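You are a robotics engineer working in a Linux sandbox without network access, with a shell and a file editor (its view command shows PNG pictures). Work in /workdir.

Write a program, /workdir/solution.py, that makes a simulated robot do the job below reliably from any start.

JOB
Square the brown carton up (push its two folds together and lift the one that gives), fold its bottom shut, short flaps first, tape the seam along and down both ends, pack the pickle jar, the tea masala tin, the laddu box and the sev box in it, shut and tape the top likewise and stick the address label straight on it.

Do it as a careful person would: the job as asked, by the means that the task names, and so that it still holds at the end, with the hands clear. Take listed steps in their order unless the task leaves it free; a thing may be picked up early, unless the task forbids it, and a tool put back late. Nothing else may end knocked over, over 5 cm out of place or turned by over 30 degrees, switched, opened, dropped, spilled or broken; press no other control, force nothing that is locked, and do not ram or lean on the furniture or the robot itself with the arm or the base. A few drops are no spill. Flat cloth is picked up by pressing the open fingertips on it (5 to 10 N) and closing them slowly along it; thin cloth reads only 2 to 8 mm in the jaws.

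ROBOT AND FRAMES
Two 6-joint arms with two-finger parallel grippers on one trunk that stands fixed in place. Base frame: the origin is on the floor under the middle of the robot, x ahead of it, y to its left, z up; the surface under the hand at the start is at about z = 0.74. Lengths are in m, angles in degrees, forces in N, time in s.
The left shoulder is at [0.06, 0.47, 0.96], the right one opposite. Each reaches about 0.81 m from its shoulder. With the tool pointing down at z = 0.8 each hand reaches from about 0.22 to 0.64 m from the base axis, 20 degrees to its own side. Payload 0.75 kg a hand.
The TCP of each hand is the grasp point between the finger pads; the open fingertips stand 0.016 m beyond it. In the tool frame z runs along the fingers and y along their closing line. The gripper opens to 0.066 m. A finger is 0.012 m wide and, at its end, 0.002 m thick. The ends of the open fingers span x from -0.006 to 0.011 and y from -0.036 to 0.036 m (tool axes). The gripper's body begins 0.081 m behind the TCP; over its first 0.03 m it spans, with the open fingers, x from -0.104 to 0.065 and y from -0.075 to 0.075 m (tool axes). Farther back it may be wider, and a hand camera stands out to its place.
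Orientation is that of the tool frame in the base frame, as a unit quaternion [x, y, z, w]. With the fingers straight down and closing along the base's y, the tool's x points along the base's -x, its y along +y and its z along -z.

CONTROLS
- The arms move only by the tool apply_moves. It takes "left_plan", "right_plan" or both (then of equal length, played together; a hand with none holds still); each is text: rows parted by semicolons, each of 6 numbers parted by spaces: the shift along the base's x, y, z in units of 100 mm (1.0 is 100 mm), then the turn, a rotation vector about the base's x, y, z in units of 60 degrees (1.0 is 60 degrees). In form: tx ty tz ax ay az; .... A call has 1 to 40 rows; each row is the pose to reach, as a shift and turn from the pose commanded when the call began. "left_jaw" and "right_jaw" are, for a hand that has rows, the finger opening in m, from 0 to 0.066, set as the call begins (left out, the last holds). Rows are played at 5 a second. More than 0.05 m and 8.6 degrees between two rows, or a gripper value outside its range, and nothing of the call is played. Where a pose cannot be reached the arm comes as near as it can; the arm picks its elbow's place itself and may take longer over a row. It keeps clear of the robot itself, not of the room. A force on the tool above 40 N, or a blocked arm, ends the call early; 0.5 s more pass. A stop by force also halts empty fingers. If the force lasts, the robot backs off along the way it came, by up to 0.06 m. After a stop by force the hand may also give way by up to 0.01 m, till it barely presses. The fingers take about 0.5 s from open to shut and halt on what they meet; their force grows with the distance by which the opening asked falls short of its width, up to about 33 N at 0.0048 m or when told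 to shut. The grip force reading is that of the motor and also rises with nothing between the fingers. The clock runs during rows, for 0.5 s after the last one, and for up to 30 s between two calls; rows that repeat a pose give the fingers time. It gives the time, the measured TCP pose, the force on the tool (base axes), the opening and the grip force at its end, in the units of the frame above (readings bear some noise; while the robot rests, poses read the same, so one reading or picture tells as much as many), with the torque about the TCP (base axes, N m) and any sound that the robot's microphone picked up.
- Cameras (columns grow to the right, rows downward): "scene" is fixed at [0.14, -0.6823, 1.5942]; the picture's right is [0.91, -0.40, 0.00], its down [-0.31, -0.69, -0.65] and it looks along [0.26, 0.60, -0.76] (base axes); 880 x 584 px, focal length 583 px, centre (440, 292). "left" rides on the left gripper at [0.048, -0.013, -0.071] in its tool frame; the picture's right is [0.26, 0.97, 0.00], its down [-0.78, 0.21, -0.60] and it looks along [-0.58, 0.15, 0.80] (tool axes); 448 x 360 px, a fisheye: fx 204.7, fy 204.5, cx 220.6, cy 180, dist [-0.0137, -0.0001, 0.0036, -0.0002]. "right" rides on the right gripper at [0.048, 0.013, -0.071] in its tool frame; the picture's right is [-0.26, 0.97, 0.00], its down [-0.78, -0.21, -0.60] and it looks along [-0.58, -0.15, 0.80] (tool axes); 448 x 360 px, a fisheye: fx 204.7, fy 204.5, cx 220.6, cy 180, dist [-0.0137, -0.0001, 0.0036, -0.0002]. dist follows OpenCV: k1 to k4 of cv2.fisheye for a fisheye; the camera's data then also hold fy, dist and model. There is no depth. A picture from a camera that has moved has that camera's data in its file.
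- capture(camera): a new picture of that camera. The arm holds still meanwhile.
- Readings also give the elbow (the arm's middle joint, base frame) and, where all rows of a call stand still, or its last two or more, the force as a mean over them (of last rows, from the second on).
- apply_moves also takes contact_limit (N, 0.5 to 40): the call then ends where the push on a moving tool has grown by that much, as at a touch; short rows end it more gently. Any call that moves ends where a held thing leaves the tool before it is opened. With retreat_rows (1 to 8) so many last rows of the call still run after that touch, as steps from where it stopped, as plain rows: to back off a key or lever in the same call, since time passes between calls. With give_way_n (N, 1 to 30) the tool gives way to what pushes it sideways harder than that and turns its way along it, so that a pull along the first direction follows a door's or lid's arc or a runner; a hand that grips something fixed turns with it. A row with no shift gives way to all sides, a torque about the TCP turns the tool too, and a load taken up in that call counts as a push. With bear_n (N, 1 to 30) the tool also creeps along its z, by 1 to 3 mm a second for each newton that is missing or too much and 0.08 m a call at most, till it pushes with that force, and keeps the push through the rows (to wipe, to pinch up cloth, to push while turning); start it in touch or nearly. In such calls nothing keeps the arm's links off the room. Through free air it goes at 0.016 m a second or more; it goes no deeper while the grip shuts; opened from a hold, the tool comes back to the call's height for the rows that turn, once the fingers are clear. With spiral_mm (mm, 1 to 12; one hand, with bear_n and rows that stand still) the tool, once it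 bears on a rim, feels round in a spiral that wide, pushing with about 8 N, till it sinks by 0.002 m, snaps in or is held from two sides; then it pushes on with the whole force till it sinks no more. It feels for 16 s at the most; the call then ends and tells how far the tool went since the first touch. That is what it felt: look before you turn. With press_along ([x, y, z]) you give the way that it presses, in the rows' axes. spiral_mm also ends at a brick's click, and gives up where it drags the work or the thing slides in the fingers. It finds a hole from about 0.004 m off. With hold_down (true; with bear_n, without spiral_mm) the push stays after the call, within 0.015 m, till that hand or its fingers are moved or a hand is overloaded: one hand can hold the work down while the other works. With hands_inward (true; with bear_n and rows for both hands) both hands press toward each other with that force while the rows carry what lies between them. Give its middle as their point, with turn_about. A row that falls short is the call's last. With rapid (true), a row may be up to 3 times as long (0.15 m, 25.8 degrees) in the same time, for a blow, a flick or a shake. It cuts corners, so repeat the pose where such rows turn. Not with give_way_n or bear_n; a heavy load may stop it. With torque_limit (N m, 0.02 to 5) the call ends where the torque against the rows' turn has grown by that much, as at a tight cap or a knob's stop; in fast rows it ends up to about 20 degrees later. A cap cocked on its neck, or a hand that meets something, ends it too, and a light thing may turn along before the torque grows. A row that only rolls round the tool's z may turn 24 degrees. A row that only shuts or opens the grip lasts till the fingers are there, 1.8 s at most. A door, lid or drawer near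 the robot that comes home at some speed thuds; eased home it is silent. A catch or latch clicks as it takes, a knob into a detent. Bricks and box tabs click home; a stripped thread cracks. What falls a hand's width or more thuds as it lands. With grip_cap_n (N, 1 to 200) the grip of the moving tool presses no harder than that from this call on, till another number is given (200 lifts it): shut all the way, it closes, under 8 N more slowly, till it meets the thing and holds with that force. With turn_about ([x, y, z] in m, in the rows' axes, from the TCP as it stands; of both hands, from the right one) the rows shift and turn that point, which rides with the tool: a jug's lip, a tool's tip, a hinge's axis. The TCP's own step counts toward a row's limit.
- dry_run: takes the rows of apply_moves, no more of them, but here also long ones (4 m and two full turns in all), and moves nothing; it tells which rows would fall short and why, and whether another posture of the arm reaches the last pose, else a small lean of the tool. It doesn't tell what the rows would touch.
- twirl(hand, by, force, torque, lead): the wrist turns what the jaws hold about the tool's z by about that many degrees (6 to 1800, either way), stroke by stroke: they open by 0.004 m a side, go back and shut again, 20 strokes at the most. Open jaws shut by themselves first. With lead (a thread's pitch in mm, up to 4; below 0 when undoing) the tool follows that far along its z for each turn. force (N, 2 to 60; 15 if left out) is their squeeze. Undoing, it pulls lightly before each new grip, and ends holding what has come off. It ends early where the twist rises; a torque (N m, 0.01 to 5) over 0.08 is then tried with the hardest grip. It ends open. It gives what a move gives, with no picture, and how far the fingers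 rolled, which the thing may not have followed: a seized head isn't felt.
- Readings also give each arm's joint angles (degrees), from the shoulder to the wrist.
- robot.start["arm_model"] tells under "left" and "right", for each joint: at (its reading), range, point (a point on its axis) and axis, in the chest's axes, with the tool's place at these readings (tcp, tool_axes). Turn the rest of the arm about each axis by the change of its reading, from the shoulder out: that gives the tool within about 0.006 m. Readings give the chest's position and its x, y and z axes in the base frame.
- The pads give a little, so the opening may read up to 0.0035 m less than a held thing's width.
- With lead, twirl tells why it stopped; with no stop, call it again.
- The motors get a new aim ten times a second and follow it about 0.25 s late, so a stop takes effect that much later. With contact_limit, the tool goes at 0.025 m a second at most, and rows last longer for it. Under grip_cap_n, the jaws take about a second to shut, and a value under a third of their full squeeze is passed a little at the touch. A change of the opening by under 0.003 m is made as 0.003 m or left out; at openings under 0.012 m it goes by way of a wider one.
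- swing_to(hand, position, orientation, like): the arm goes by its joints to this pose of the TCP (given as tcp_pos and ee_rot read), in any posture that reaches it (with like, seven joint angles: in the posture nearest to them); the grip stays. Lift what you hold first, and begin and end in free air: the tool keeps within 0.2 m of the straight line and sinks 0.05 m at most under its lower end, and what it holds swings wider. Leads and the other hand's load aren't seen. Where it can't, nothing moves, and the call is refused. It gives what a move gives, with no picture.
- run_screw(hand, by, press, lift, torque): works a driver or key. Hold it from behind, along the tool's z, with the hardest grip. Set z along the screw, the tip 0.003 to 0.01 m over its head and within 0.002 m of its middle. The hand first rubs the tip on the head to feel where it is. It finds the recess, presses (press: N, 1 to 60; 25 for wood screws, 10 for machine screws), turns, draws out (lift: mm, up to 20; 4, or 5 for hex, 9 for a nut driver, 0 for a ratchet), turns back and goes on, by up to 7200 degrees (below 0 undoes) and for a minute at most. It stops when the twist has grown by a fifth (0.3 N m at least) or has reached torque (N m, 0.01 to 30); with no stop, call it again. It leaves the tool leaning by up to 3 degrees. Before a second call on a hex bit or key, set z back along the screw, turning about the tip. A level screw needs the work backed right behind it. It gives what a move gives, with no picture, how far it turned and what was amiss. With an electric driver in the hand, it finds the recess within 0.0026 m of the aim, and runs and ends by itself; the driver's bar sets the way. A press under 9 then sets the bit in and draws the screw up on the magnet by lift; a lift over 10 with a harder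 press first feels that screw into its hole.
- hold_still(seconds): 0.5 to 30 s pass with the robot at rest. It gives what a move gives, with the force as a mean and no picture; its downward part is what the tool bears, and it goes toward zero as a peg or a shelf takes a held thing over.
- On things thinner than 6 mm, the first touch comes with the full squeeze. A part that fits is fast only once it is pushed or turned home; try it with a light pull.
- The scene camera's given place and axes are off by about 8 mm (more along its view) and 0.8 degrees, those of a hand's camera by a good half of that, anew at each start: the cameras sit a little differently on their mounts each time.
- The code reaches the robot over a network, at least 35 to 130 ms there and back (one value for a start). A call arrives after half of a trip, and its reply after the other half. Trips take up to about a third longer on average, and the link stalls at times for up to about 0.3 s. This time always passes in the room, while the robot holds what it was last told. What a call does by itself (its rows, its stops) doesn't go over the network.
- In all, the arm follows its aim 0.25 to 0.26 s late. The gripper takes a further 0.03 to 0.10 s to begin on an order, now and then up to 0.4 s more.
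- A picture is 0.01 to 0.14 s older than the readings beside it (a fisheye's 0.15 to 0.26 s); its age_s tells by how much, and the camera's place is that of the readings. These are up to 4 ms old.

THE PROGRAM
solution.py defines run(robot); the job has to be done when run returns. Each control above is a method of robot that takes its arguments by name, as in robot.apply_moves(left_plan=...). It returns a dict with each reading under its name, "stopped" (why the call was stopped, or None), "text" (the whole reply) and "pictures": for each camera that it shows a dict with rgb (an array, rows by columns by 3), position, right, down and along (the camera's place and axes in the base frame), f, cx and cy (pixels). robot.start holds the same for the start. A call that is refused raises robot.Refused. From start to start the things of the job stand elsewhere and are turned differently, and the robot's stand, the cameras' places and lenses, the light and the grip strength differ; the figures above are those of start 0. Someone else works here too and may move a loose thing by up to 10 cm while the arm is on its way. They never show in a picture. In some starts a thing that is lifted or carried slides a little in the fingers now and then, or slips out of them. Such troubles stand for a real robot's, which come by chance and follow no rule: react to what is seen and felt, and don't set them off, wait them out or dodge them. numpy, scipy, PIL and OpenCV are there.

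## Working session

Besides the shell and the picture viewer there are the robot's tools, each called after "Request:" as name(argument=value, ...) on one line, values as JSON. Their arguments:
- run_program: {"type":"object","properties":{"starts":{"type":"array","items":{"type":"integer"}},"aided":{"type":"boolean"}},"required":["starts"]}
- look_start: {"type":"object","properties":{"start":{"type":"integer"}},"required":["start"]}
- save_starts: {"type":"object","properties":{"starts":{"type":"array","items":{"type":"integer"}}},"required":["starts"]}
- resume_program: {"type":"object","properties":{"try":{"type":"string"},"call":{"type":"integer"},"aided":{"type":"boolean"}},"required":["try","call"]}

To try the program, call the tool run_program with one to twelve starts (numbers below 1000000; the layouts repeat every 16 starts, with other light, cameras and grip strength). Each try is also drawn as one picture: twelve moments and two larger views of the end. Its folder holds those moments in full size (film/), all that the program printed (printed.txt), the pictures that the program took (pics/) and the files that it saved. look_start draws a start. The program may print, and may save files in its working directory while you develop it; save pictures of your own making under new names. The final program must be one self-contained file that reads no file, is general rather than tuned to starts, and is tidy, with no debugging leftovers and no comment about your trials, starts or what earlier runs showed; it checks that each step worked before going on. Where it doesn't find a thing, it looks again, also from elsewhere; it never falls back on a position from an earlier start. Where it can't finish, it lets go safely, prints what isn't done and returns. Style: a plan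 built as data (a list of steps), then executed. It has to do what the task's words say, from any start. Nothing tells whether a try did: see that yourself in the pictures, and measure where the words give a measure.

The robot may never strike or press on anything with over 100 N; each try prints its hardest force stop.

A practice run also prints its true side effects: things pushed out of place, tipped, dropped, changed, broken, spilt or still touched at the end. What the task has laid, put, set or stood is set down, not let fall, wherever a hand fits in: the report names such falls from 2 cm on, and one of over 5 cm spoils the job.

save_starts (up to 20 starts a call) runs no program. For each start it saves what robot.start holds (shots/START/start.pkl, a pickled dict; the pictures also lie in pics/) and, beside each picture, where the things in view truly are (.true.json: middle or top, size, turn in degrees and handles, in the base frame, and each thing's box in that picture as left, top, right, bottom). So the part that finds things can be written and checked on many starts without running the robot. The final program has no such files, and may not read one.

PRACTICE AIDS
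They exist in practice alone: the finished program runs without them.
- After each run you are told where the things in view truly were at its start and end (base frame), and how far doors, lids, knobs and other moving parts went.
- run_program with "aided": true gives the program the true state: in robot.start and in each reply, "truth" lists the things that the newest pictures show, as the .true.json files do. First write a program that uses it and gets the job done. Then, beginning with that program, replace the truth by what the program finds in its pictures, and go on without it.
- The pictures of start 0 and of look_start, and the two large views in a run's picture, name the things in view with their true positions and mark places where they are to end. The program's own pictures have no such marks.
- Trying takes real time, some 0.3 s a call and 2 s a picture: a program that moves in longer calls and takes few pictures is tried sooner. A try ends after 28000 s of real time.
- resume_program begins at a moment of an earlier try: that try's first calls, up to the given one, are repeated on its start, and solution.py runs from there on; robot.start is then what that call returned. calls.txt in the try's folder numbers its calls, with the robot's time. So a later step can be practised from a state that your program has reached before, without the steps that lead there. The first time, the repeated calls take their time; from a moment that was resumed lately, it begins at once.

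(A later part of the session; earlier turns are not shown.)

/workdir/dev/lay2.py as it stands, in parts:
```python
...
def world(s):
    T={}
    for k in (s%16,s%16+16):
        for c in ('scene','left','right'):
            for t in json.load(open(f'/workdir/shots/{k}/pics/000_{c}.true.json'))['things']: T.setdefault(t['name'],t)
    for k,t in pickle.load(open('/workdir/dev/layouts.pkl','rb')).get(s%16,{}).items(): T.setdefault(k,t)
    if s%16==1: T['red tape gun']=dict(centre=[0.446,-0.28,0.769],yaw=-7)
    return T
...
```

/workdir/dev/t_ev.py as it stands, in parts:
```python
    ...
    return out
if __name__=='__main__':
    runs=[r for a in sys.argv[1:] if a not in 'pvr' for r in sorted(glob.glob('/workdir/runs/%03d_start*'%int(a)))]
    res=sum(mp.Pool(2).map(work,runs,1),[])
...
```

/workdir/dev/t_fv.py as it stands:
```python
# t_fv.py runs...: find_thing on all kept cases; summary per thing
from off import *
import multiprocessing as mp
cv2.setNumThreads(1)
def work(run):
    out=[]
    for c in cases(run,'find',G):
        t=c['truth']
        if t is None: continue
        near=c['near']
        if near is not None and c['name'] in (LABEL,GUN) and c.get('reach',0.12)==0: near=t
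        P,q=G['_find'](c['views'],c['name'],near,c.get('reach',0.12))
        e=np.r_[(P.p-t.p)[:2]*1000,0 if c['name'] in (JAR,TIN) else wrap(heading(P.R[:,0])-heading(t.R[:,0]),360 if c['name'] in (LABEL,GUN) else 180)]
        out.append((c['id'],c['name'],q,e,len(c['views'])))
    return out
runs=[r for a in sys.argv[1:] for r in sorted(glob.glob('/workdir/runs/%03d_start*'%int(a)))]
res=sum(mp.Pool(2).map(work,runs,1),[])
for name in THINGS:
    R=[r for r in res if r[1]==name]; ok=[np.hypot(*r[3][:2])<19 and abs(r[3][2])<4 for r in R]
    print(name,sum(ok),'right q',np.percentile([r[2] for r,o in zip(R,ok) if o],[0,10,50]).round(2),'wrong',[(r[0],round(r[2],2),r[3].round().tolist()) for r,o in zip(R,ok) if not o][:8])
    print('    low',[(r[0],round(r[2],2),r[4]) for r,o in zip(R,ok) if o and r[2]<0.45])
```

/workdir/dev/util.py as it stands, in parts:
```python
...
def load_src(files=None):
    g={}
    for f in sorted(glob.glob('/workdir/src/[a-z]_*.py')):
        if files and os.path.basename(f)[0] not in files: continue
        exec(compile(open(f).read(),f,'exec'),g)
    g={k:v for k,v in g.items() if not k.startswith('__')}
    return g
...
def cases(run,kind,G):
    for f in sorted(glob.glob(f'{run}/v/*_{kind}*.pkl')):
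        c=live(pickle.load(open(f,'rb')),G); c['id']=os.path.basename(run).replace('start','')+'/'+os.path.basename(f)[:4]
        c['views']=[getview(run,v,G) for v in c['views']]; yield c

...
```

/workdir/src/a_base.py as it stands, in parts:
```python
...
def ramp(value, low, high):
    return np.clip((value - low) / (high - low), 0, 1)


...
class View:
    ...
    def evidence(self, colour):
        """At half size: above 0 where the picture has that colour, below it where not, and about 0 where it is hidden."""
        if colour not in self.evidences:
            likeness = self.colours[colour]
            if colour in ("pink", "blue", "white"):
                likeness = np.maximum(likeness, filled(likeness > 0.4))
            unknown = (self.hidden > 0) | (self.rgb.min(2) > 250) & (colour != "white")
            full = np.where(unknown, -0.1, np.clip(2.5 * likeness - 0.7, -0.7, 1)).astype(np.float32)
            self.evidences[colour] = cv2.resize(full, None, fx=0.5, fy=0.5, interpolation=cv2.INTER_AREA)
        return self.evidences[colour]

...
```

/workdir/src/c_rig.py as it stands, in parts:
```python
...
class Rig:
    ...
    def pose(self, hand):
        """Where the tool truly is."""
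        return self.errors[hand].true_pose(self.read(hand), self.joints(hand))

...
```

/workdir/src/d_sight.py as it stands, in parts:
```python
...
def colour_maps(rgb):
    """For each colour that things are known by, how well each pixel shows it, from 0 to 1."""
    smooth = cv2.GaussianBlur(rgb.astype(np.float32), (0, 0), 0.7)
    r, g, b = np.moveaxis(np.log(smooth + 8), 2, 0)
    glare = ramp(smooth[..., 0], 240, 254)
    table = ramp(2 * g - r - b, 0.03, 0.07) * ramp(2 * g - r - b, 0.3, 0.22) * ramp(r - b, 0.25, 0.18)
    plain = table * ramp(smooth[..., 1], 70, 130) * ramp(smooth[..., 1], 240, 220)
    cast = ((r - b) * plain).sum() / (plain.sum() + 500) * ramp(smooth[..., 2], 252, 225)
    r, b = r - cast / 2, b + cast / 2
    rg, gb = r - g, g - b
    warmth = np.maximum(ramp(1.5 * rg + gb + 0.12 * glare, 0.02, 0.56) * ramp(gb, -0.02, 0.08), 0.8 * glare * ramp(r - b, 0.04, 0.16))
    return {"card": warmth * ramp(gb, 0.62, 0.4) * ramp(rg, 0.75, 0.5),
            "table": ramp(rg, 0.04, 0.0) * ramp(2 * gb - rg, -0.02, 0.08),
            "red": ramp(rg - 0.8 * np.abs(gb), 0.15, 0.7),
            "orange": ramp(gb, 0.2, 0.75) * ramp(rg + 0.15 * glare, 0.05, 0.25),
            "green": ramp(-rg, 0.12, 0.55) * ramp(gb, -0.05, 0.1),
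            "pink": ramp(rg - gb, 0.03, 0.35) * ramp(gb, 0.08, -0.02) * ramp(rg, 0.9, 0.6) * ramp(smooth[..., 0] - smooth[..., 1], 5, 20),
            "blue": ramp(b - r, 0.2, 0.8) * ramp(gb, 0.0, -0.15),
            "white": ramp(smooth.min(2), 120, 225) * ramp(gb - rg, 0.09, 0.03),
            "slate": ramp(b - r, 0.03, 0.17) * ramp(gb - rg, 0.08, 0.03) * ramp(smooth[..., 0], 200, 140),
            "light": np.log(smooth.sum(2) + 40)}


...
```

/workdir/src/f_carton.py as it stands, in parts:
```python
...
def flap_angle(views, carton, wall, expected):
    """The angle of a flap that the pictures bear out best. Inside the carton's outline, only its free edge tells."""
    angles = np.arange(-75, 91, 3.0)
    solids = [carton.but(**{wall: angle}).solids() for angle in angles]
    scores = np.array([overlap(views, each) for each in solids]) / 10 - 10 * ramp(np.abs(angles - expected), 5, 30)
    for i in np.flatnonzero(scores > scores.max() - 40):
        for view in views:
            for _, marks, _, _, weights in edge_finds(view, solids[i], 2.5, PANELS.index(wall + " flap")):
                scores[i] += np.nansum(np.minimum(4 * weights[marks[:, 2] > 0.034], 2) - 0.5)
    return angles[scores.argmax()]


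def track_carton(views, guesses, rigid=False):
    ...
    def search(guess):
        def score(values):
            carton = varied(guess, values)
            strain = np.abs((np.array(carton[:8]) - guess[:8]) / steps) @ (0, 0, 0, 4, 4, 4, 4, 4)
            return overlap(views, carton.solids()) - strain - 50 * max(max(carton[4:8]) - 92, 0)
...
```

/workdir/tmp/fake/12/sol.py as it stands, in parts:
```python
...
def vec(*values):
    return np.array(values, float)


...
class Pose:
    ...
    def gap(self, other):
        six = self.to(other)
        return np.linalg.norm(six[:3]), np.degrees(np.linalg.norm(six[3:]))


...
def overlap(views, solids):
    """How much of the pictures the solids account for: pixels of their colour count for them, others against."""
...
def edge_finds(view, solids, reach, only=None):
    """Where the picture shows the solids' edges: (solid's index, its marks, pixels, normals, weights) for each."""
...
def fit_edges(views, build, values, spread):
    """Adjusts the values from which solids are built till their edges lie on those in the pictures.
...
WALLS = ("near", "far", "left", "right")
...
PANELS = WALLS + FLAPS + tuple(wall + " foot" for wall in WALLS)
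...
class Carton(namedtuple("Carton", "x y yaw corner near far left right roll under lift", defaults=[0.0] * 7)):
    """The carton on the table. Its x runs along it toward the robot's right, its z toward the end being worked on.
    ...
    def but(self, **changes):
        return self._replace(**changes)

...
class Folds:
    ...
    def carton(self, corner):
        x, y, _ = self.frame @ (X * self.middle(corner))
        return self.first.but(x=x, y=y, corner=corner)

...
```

```bash
cd /workdir/dev; cat > /tmp/e.py <<'EOF'
import sys; sys.path.insert(0,'/workdir/dev'); from ed import sub
sub('a_base.py', """            unknown = (self.hidden > 0) | (self.rgb.min(2) > 250) & (colour != "white")
""", """            unknown = (self.hidden > 0) | (self.rgb.min(2) > 250) & (likeness < 0.24)
""")
sub('d_sight.py', """    return {"card": warmth * ramp(gb, 0.62, 0.4) * ramp(rg, 0.75, 0.5),""",
"""    blown = ramp(smooth.min(2), 222, 232)
    return {"card": np.maximum(warmth * ramp(gb, 0.62, 0.4) * ramp(rg, 0.75, 0.5), 0.27 * blown),""")
sub('d_sight.py', """"pink": ramp(rg - gb, 0.03, 0.35) *""", """"pink": ramp(rg - gb + 0.15 * glare, 0.03, 0.35) *""")
EOF
python3 /tmp/e.py; (python3 t_ev.py v 76 78; python3 t_fl.py 73 76 78 | head -1;  python3 t_fv.py 76 78 ) 2>&1 | cut -c1-260
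```

```text
133 right: q [0.47 0.55 0.63 0.68 0.73] 5 wrong: q [0.62 0.62 0.59 0.58 0.54]
rms [1.22 1.12 0.7  0.87 2.45 3.49 2.04 2.13]
078_7/0229 q0.47 e0.4 ( 389  -75  -25.5 th 90.0 n 90 f 90 l 90 r 90 R0) ( 382  -74  -26.1 th 90.5 n 90 f 90 l 90 r 90 R0) False
076_4/0130 q0.50 e0.8 ( 389   10  -87.4 th 88.7 n-12 f  6 l  0 r  0 R0) ( 388    9  -89.2 th 90.9 n  0 f  0 l  1 r -1 R0) False
078_0/0140 q0.50 e0.6 ( 419  -81  -23.9 th 87.3 n 48 f 57 l 87 r 90 R0) ( 419  -79  -25.4 th 88.4 n 53 f 47 l 88 r 88 R0) False
078_6/0143 q0.54 e1.0 ( 421  -75  -29.7 th 91.2 n 51 f 51 l 87 r 78 R0) ( 420  -59  -27.7 th 89.2 n 53 f 51 l 88 r 87 R0) False
076_5/0197 q0.55 e0.3 ( 379  -75  -32.8 th 90.0 n 90 f 90 l 90 r 90 R0) ( 379  -70  -32.7 th 89.6 n 90 f 90 l 90 r 90 R0) False
076_14/0146 q0.55 e0.4 ( 392   10  -89.4 th 88.7 n -3 f  6 l  0 r  3 R0) ( 387    9  -90.0 th 89.6 n  0 f  0 l  1 r -1 R0) False
078_6/0115 q0.62 e1.0 ( 405  -72  -33.6 th 92.0 n  0 f  0 l -3 r  3 R0) ( 403  -56  -31.6 th 89.8 n  0 f  0 l  0 r -2 R0) False
078_10/0135 q0.62 e1.1 ( 372  -20  -91.1 th 94.0 n -3 f  3 l -6 r  6 R0) ( 370  -15  -91.5 th 88.7 n  0 f -0 l  2 r  0 R0) False
076_2/0149 q0.59 e1.1 ( 443   54  -64.6 th  1.3 n  9 f-32 l -0 r -0 R90) ( 448   55  -64.2 th  2.0 n  0 f  0 l  0 r  0 R90) False
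076_5/0161 q0.58 e6.0 ( 379  -75  -33.2 th 90.2 n 51 f 75 l 87 r -3 R0) ( 379  -70  -32.7 th 89.6 n 53 f 52 l 87 r 87 R0) False
078_6/0143 q0.54 e1.0 ( 421  -75  -29.7 th 91.2 n 51 f 51 l 87 r 78 R0) ( 420  -59  -27.7 th 89.2 n 53 f 51 l 88 r 87 R0) False
78 cases; time 1.16 bad [np.int64(6), np.int64(28)] median [1.4 1.9 1.4 1.4]
pickle jar 25 right q [0.42 0.72 0.84] wrong [('078_6/0036', np.float64(0.64), [12.0, -18.0, 0.0])]
    low [('078_7/0318', np.float64(0.42), 1)]
tea masala tin 27 right q [0.59 0.72 0.81] wrong [('078_6/0036', np.float64(0.73), [13.0, -19.0, 0.0])]
    low []
laddu box 34 right q [0.6  0.74 0.9 ] wrong [('076_5/0326', np.float64(0.0), [465.0, 810.0, 45.0]), ('076_5/0332', np.float64(0.0), [410.0, 53.0, -47.0]), ('076_5/0338', np.float64(0.0), [438.0, 816.0, 45.0]), ('078_6/0036', np.float64(0.88), [18.0, -25.0, -1.
    low []
sev box 21 right q [0.51 0.63 0.76] wrong [('076_13/0050', np.float64(0.63), [6.0, -5.0, 5.0]), ('076_13/0084', np.float64(0.63), [6.0, -4.0, 6.0]), ('076_13/0118', np.float64(0.53), [5.0, -4.0, 7.0]), ('078_6/0036', np.float64(0.71), [20.0, -21.0, 1.0]), ('07
    low []
tape gun 85 right q [0.52 0.7  0.77] wrong [('078_0/0142', np.float64(0.75), [8.0, 7.0, 6.0]), ('078_12/0161', np.float64(0.75), [11.0, 24.0, 9.0]), ('078_12/0233', np.float64(0.73), [10.0, 19.0, 7.0]), ('078_3/0155', np.float64(0.71), [2.0, -19.0, -9.0]), ('0
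    low []
address label 52 right q [0.63 0.71 0.81] wrong [('076_5/0470', np.float64(0.22), [-40.0, -422.0, 37.0]), ('076_5/0474', np.float64(0.27), [-36.0, -420.0, 37.0]), ('076_5/0476', np.float64(0.15), [-73.0, -426.0, 38.0]), ('076_5/0480', np.float64(0.28), [-22.0,
    low []
```

```bash
cd /workdir/dev; cat > t_fl2.py <<'EOF'
# t_fl2.py runs...: flap score curves (kept once), then decisions for several priors
from util import *
import multiprocessing as mp
cv2.setNumThreads(1)
G=load_src(); G['LOG']=print; globals().update(G)
A=np.arange(-75,91,3.0)
def curves(views,carton,wall):
    solids=[carton.but(**{wall:a}).solids() for a in A]
    ov=np.array([overlap(views,e) for e in solids])/10; ed=np.zeros(len(A))
    for i in np.flatnonzero(ov>ov.max()-70):
        for view in views:
            for _,marks,_,_,w in edge_finds(view,solids[i],2.5,PANELS.index(wall+' flap')):
                ed[i]+=np.nansum(np.minimum(4*w[marks[:,2]>0.034],2)-0.5)
    return ov-ov.max(),ed
def work(run):
    out=[]; seen=set()
    for c in cases(run,'track',G):
        t=c['truth']
        if t is None or len(c['views'])!=2 or t.roll or c.get('rigid') or c['guesses'][0].is_shut or min(t[4:8])>80 or c['guesses'][0].pose.gap(t.pose)[0]>0.03: continue
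        key=tuple(np.round(np.array(t[:9])/(0.004,0.004,2,3,6,6,6,6,1)))
        if key in seen: continue
        seen.add(key); K=c['found'].but(**{w:getattr(t,w) for w in WALLS})
        K=Carton(*fit_edges(c['views'],lambda v:Carton(*v,*K[4:]).solids(),K[:4],vec(.007,.007,3,3))[0],*K[4:])
        for w in WALLS: out.append((c['id'],w,getattr(t,w),*curves(c['views'],K,w)))
    return out
if __name__=='__main__':
    runs=[r for a in sys.argv[1:] for r in sorted(glob.glob('/workdir/runs/%03d_start*'%int(a)))]
    res=sum(mp.Pool(2).map(work,runs,1),[]); pickle.dump(res,open('/tmp/fl.pkl','wb')); print(len(res))
EOF
python3 t_fl2.py 73 76 78; cat > /tmp/t.py <<'EOF'
import pickle,numpy as np
res=pickle.load(open('/tmp/fl.pkl','rb')); A=np.arange(-75,91,3.0)
ramp=lambda v,a,b:np.clip((v-a)/(b-a),0,1)
rng=np.random.default_rng(0)
for we in (1,0.6,0.4):
  for P,lo,hi in ((10,5,30),(15,5,30),(20,5,30),(30,5,40),(40,5,60)):
    est=lambda r,e:A[(r[3]+we*r[4]-P*ramp(abs(A-e),lo,hi)).argmax()]
    a=np.array([[abs(est(r,r[2]+d)-r[2]) for d in (-6,6)] for r in res])
    miss=[]
    for r in res:
        t=r[2]
        for e in ([73,-52] if abs(t)<15 and r[1] in('left','right') else [51,-52] if abs(t)<15 else [4] if t<-30 else []):
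            x=est(r,e); miss.append(abs(x-e)<abs(x-t))
    print(we,P,'err>10: %.3f >25: %.3f'%((a>10).mean(),(a>25).mean()),'missed failure %.2f'%np.mean(miss))
EOF
python3 /tmp/t.py
```

```text
312
1 10 err>10: 0.003 >25: 0.002 missed failure 0.04
1 15 err>10: 0.002 >25: 0.000 missed failure 0.05
1 20 err>10: 0.002 >25: 0.000 missed failure 0.07
1 30 err>10: 0.003 >25: 0.000 missed failure 0.12
1 40 err>10: 0.002 >25: 0.000 missed failure 0.15
0.6 10 err>10: 0.006 >25: 0.003 missed failure 0.05
0.6 15 err>10: 0.005 >25: 0.002 missed failure 0.07
0.6 20 err>10: 0.002 >25: 0.000 missed failure 0.10
0.6 30 err>10: 0.002 >25: 0.000 missed failure 0.14
0.6 40 err>10: 0.002 >25: 0.000 missed failure 0.17
0.4 10 err>10: 0.008 >25: 0.005 missed failure 0.06
0.4 15 err>10: 0.005 >25: 0.003 missed failure 0.08
0.4 20 err>10: 0.002 >25: 0.000 missed failure 0.11
0.4 30 err>10: 0.002 >25: 0.000 missed failure 0.15
0.4 40 err>10: 0.002 >25: 0.000 missed failure 0.20
```

```bash
cd /workdir/dev; cat > /tmp/e.py <<'EOF'
import sys; sys.path.insert(0,'/workdir/dev'); from ed import sub
sub('f_carton.py', "/ 10 - 10 * ramp(np.abs(angles - expected), 5, 30)", "/ 10 - 18 * ramp(np.abs(angles - expected), 5, 30)")
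sub('f_carton.py', "@ (0, 0, 0, 4, 4, 4, 4, 4)", "@ (0, 0, 0, 4, 60, 60, 60, 60)")
EOF
python3 /tmp/e.py; (python3 t_ev.py v 76 78 | sed -n '1,2p;9,20p'; python3 t_fl.py 73 76 78 | head -1 ) 2>&1 | cut -c1-260
```

```text
136 right: q [0.46 0.55 0.63 0.68 0.73] 2 wrong: q [0.59 0.54]
rms [1.08 1.04 0.7  0.94 2.29 3.29 2.32 2.14]
076_2/0149 q0.59 e1.1 ( 443   54  -64.6 th  1.3 n  9 f-32 l -0 r -0 R90) ( 448   55  -64.2 th  2.0 n  0 f  0 l  0 r  0 R90) False
078_6/0143 q0.54 e1.0 ( 421  -75  -29.7 th 91.2 n 51 f 51 l 81 r 81 R0) ( 420  -59  -27.7 th 89.2 n 53 f 51 l 88 r 87 R0) False
78 cases; time 1.11 bad [np.int64(3), np.int64(36)] median [1.4 1.8 1.6 1.2]
```

```bash
cd /workdir; cat src/m_pack.py; V="vantage" W=200 dev/lg 78 7 | sed -n '/== 23/,$p' | cut -c1-180 | head -60
```

```text
# ---------------------------------------------------------------- packing

# Where each of the goods stands in the carton, the level of the floor there, and how it leans to keep a finger off the wall.
BERTHS = {JAR: (-0.059, 0.034, -0.042, 0), TIN: (-0.058, -0.033, -0.042, 0),
          LADDU: (0.069, 0.0, -0.042, -12), SEV: (0.009, 0.0, -0.046, 0)}


def berth(carton, name, about_face=0):
    x, y, floor, lean = BERTHS[name]
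    half = THINGS[name].parts[0].half
    return carton.pose @ Pose((x, y, floor + half[2] + half[0] * abs(cos_sin(lean)[1])), turn(Y, lean) @ turn(Z, about_face))


def is_packed(job, name):
    return (np.abs(job.carton.pose.inv() @ job.places[name].p)[:2] < (LENGTH / 2, WIDTH / 2)).all()


def set_down(job, place):
    """Lowers what the left hand holds to a place, lets go of it and draws the hand out upward."""
    name, grip = job.held["left"]
    job.move(left=(place @ grip).shifted(0.02 * Z), speed=0.06)
    if job.pose("left").p[2] > (place @ grip).p[2] + 0.03:
        raise Failure(f"something is in the way of the {name}")
    job.note_thing(name, place)
    job.move(left=(place @ grip).shifted(-0.001 * Z), speed=0.04, rest=1, free=False)
    job.move(jaws={"left": 2 * THINGS[name].parts[0].half[0] + 0.007}, rest=3, grip_cap_n=200)
    job.note_let_go("left")
    clear = (place @ grip).ahead(-0.03)
    job.move(left=[clear, clear.shifted(0.11 * Z)], speed=0.08, rest=2)


def put_back(job):
    name, grip = job.held["left"]
    job.travel(left=(job.places[name] @ grip).shifted(0.09 * Z), speed=0.2, rest=2)
    set_down(job, job.places[name])


def pack(job, name):
    """Takes one of the goods by its top and sets it down in the carton."""
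    body = THINGS[name].parts[0]
    job.park("right")
    place = job.find(name)
    if is_packed(job, name):
        return

    def grip_at(pitch):
        return tool(vec(0, 0, body.half[2] - 0.014), turn(X, pitch) @ -Z, X).ahead(-0.016)

    def legs(hand, yaw, pitch, about_face):
        taken, packed = place @ Pose(R=turn(Z, yaw)) @ grip_at(pitch), berth(job.carton, name, about_face) @ grip_at(pitch)
        return [Leg([taken.shifted(0.08 * Z), taken], 0.066, ignore=(name,)),
                Leg([packed.shifted(0.13 * Z), packed], 2 * body.half[0] + 0.007, WALLS + GOODS)]
    options = product(range(0, 360, 15) if body.rounding else (0, 180), range(-30, 31, 10), (0, 180))
    yaw, pitch, about_face = job.choose("left", options, legs, lambda yaw, pitch, about_face: 2e-4 * abs(pitch))
    grip = grip_at(pitch)
    taken = legs("left", yaw, pitch, about_face)[0].poses[-1]
    job.travel(left=taken.shifted(0.06 * Z), jaws={"left": 0.066}, rest=2)
    seen = job.confirm(name)
    taken = taken.shifted(seen.p - place.p) if body.rounding else seen @ place.inv() @ taken
    job.move(left=taken.shifted(0.025 * Z), speed=0.06, rest=1)
    job.move(left=taken, speed=0.05, rest=1)
    job.move(jaws={"left": 0.0}, rest=6, free=False, grip_cap_n=20)
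    if job.width("left") < 0.03:
        raise Failure(f"the {name} was missed")
    job.places[name] = taken @ grip.inv()
    job.note_held("left", name, grip, np.array([(0, y, 0, 0.036) for y in ((0,) if body.rounding else (-0.02, 0.02))]))
    job.move(left=taken.shifted(0.09 * Z), speed=0.08)
    job.travel(left=(berth(job.carton, name, about_face) @ grip).shifted(0.12 * Z), speed=0.2, rest=2)
    job.confirm_carton("left")
    packed = berth(job.carton, name, about_face)
    job.move(left=(packed @ grip).shifted(0.1 * Z), speed=0.05, rest=1)
    set_down(job, packed)
    job.confirm_carton("left")


def check_packing(job):
    """Looks into the carton, and packs what isn't in it after all."""
    for _ in range(3):
        job.look()
        views = [job.peek("left", job.carton.pose.p, heading(job.carton.pose.p - shoulder("left")), 80, 0.25)]
        fits = {name: find_thing(views, name, berth(job.carton, name)) for name in GOODS}
        missing = [name for name, (_, quality) in fits.items() if quality < 0.4]
        if not missing:
            return [job.solids.pop(name, None) for name in GOODS]
        for name in missing:
            pack(job, name)
    raise Failure("not all the goods are in the carton")


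# ---------------------------------------------------------------- the label

LABEL_BALLS = np.array([(*(turn(Y, 43) @ vec(x, y, 0) - 0.057 * X), 0.02) for x in (0.04, 0.095) for y in (-0.02, 0.02)])


def label_grip(swing, dip, camera_up):
    """The tool's pose in the label's frame, with its pads on the end that stands out from the feeder."""
    R = turn(Y, dip)
    return tool(vec(-0.048, 0, 0), R @ turn(Z, swing) @ X, R @ Z * (swing if camera_up else -swing)).ahead(-0.016)


def label_spots(carton):
    """The places where the label lies straight on the carton's top."""
    return [carton.top @ Pose((0, across, BOARD / 2), turn(Z, about_face)) for across in (-0.02, 0.02) for about_face in (0, 180)]


def laying(spot, grip):
    """The way of the hand that lays the hanging label down, free end first, without dragging it."""
    return [spot @ grip.shifted(vec(0.1 - np.sqrt(0.01 - height ** 2), 0, height)) for height in (0.07, 0.06, 0.05, 0.04, 0.03, 0.024)]


def take_label(job):
    """Pulls the label off its feeder, with a grip from which it can be laid on the carton."""
    place = job.find(LABEL)

    def legs(hand, spot, *form):
        grip = label_grip(*form)
        return [Leg([place @ grip.shifted(-0.035 * X), place @ grip], 0.03, [LABEL]), Leg(laying(spot, grip)[::5], 0.008, PANELS)]

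    def cost(spot, swing, dip, camera_up):
        return 1e-4 * (abs(abs(swing) - 65) + abs(dip - 30)) + 0.008 * (not camera_up)
    options = product(label_spots(job.carton), [*range(-90, -39, 5), *range(40, 91, 5)], (25, 30, 38), (True, False))
    _, swing, dip, camera_up = job.choose("right", options, legs, cost)
    grip = label_grip(swing, dip, camera_up)
    job.travel(right=place @ grip.shifted(vec(-0.035, 0, 0.015)), jaws={"right": 0.066}, rest=2)
    place = job.confirm(LABEL) if camera_up else place
    job.move(right=[place @ grip.shifted(-back * X) for back in (0.035, 0.017)], jaws={"right": 0.03}, speed=0.04, rest=1)
    job.move(right=place @ grip, speed=0.04, rest=1)
    job.move(jaws={"right": 0.0}, rest=4, free=False)
    job.note_held("right", LABEL, grip, LABEL_BALLS)
    job.move(right=[place @ grip.shifted(by) for by in (vec(-0.043, 0, 0.026), vec(-0.033, 0, 0.075), vec(-0.033, 0, 0.135))], speed=0.05)


def lay_label(job):
    """Lays the label on the carton; the left hand pins it there while the right one lets go."""
    grip = job.held["right"][1]
    spot, = job.choose("right", [[spot] for spot in label_spots(job.carton)],
                       lambda hand, spot: [Leg(laying(spot, grip)[::5], 0.008, PANELS)])
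    way = laying(spot, grip)

    def pinning(heights, *form):
        return [tips_at(spot @ vec(0.04, 0, z), attitude(*form)) for z in heights]
    forms = attitudes(job.carton.top.R[:, 1], (10, 25, 40), (-40, -20, 0, 20, 40), range(0, 360, 30))
    pin = pinning((0.04, 0.008, -0.004), *job.choose("left", forms, lambda hand, *form: [Leg(pinning((0.04, 0.004), *form), 0.0, PANELS)],
                                                    beside=job.sweep("right", Leg(way[-1:], 0.008))))
    job.travel(right=way[0].shifted(0.03 * Z), rest=2)
    job.note_let_go("right")
    job.move(right=way, speed=0.04, rest=1)
    job.travel(left=pin[0], jaws={"left": 0.0}, rest=1)
    job.move(left=pin[1], speed=0.05, rest=1)
    job.move(left=pin[2], speed=0.03, rest=2, free=False)
    loose = way[-1].shifted(0.003 * Z)
    job.move(right=loose, jaws={"right": 0.008}, rest=4, free=False)
    job.move(right=loose.shifted(-0.05 * spot.R[:, 0]), speed=0.03, free=False)
    job.move(right=job.goal("right").ahead(-0.05).shifted(0.04 * Z), jaws={"right": 0.05})
    job.move(left=pin[1::-1])


def label_on_carton(job):
    """Where the last look shows the label on the carton's top, or None."""
    def pose(values):
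        return job.carton.top @ flat_pose(*values, BOARD / 2)

    def build(values):
        return [THINGS[LABEL].parts[-1].placed(pose(values))]
    rough = max((climb(lambda values: overlap(job.views, build(values)), (0, across, 0), (0.01, 0.01, 8)) for across in (-0.02, 0.02)),
                key=lambda result: result[1])[0]
    values, quality = fit_edges(job.views, build, rough, vec(0.005, 0.005, 4))
    LOG('  label', values, round(quality, 2))
    return pose(values) if quality > 0.35 and (np.abs(values[:2]) < (0.07, 0.05)).all() else None


def stick_label(job):
    if job.holds(LABEL) or label_on_carton(job) is None:
        job.park("left")
        if not job.holds(LABEL):
            take_label(job)
        lay_label(job)
        job.look()
    if label_on_carton(job) is None:
        raise Failure("the label isn't on the carton")


def smooth_label(job):
    """Presses the label on from end to end, with a fingertip near each of its long edges."""
    spot = label_on_carton(job) or label_spots(job.carton)[0]

    def dabs(heights, *form):
        return [tips_at(spot @ vec(x, 0, z), attitude(*form)) for x in np.linspace(0.048, -0.048, 5) for z in heights]
    job.park("right")
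    form = job.choose("left", attitudes(spot.R[:, 0], range(-40, 41, 10), [0], (0, 180)),
                      lambda hand, *form: [Leg(dabs([0.003], *form), 0.054, PANELS)], lambda azimuth, lean, *_: 1e-4 * abs(lean))
    way = dabs((0.012, -0.008, 0.012), *form)
    job.travel(left=way[0].shifted(0.02 * Z), jaws={"left": 0.054})
    job.move(left=way + [way[-1].shifted(0.03 * Z)], speed=0.04)
    job.look()
    spot = label_on_carton(job)
    if spot is None or abs(wrap(heading(spot.R[:, 0]) - job.carton.yaw, 180)) > 8:
        raise Failure("the label doesn't lie straight on the carton")
== 23 stick the label on [525] sim 1116 real 1612
  label [  0.1398   0.1106 -10.0292] 0.23
   mv 526 ('l', [-2, -3, 2, 1, 0, 1], [2, 0, 0])
   mv 527 ('r', [0, 0, 3, 0, 0, 1], [4, 0, 0])
  find [528] address label [ 412. -459.] 3.9 q0.92 0.1s err [ 0. -1.] -0.1
  choose take_label right 0.0168 (<<run_path>.Pose object at 0x7f11ad8be630>, 65, 30, True) 
   mv 529 ('r', [1, 4, 5, 0, 0, -1], [1, 0, 0])
  find [530] address label [ 418. -457.] 3.1 q0.77 0.0s err [6. 1.] -0.9
   mv 531 ('r', [1, -1, 0, 0, 0, 0], [-2, 1, 2])
   mv 532 ('r', [0, -1, 0, 0, 0, 0], [-2, 1, 2])
   mv 533 ('r', [1, 1, 5, 1, -1, 0], [-4, -2, 19])
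   mv 534 ('r', [0, 0, 0, 0, 0, 0], [1, 0, -3])
  choose lay_label right 0.0168 [<<run_path>.Pose object at 0x7f11ad8ede50>] 
  choose lay_label left 0.0143 ((57.79294594873352), 40, 20, 0) 
   mv 536 ('r', [-3, -2, -7, -2, 0, 0], [0, 0, 1])
   mv 537 ('r', [2, 0, 2, 1, 0, -1], [0, -3, 2])
   mv 538 ('l', [0, 2, -11, 2, 0, 0], [-1, 1, 1])
   mv 539 ('l', [2, 2, -3, 0, 0, 0], [1, -1, 1])
   mv 540 ('l', [-3, -4, 6, -1, 0, 0], [-2, 2, 4])
   mv 541 ('r', [-2, -2, -4, -1, 0, 1], [2, 2, -4])
!! [542] attempt 0 Failure('a move was out of reach') [('stick_label', 2198), ('lay_label', 2174), ('_spied', 2504), ('move', 434), ('_play', 633)]
  (again)
   mv 544 ('l', [2, -1, 2, -1, 0, 1], [4, -4, 10]) ('r', [-1, 1, -1, 0, 0, 0], [-1, -1, 0])
   mv 545 ('l', [2, 0, 1, 0, -1, 0], [0, -1, -2]) ('r', [-1, 2, -5, -1, 0, 1], [1, 3, -2])
   mv 546 ('l', [4, 1, 9, -1, 1, 0], [4, -1, 0])
   mv 547 ('r', [0, 2, 6, 1, 2, -1], [0, 0, -2])
   mv 548 ('l', [-1, -2, -8, 1, 0, 0], [-2, 4, -1]) ('r', [0, 1, -1, 0, 0, 0], [-2, -2, 0])
  track [550] (392 -69 -32.3 th90.0 n90 f90 l90 r90 R0) q0.63 0.1s true (386 -68 -32.5 th89.6 n90 f90 l90 r90 R0)
  label [-0.0064 -0.0177 -0.1466] 0.87
  label [-0.0064 -0.0177 -0.1466] 0.87
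== 24 press the label down [550] sim 1184 real 1704
  label [-0.0064 -0.0177 -0.1466] 0.87
   mv 551 ('r', [-1, 0, 2, 0, 0, 0], [3, 1, 1])
  choose smooth_label left 0.0144 ((-32.42105254502695), -40, 0, 0) 
   mv 552 ('l', [-3, 2, -5, 1, 0, 0], [-2, 5, 1])
   mv 554 ('l', [1, -1, 7, -1, -1, 0], [0, -1, -2])
   mv 555 ('l', [1, 1, 5, 0, 0, 0], [0, 1, -3]) ('r', [1, -3, -2, 0, 0, 0], [-2, -2, 1])
  track [557] (392 -69 -32.4 th90.0 n90 f90 l90 r90 R0) q0.62 0.2s true (386 -68 -32.5 th89.6 n90 f90 l90 r90 R0)
  label [-0.0065 -0.0178 -0.0257] 0.93
== 25 take the hands away [557] sim 1201 real 1722
   mv 558 ('l', [0, -3, 2, 0, 0, 0], [3, -2, 0]) ('r', [-3, 1, 2, 0, 0, 0], [3, 1, 1])
== END [558] sim 1204 real 1724
```

```bash
cd /workdir; ls; wc -l src/*; cp -r src old/src_079
```

```text
dev
old
pics
runs
shots
solution.py
src
start0
tmp
   246 src/a_base.py
   111 src/b_arm.py
   286 src/c_rig.py
   150 src/d_sight.py
   134 src/e_flat.py
   123 src/f_carton.py
    71 src/g_things.py
   183 src/h_job.py
   266 src/i_square.py
   133 src/j_carry.py
   121 src/k_flaps.py
   196 src/l_tape.py
   200 src/m_pack.py
    82 src/z_plan.py
  2302 total
```

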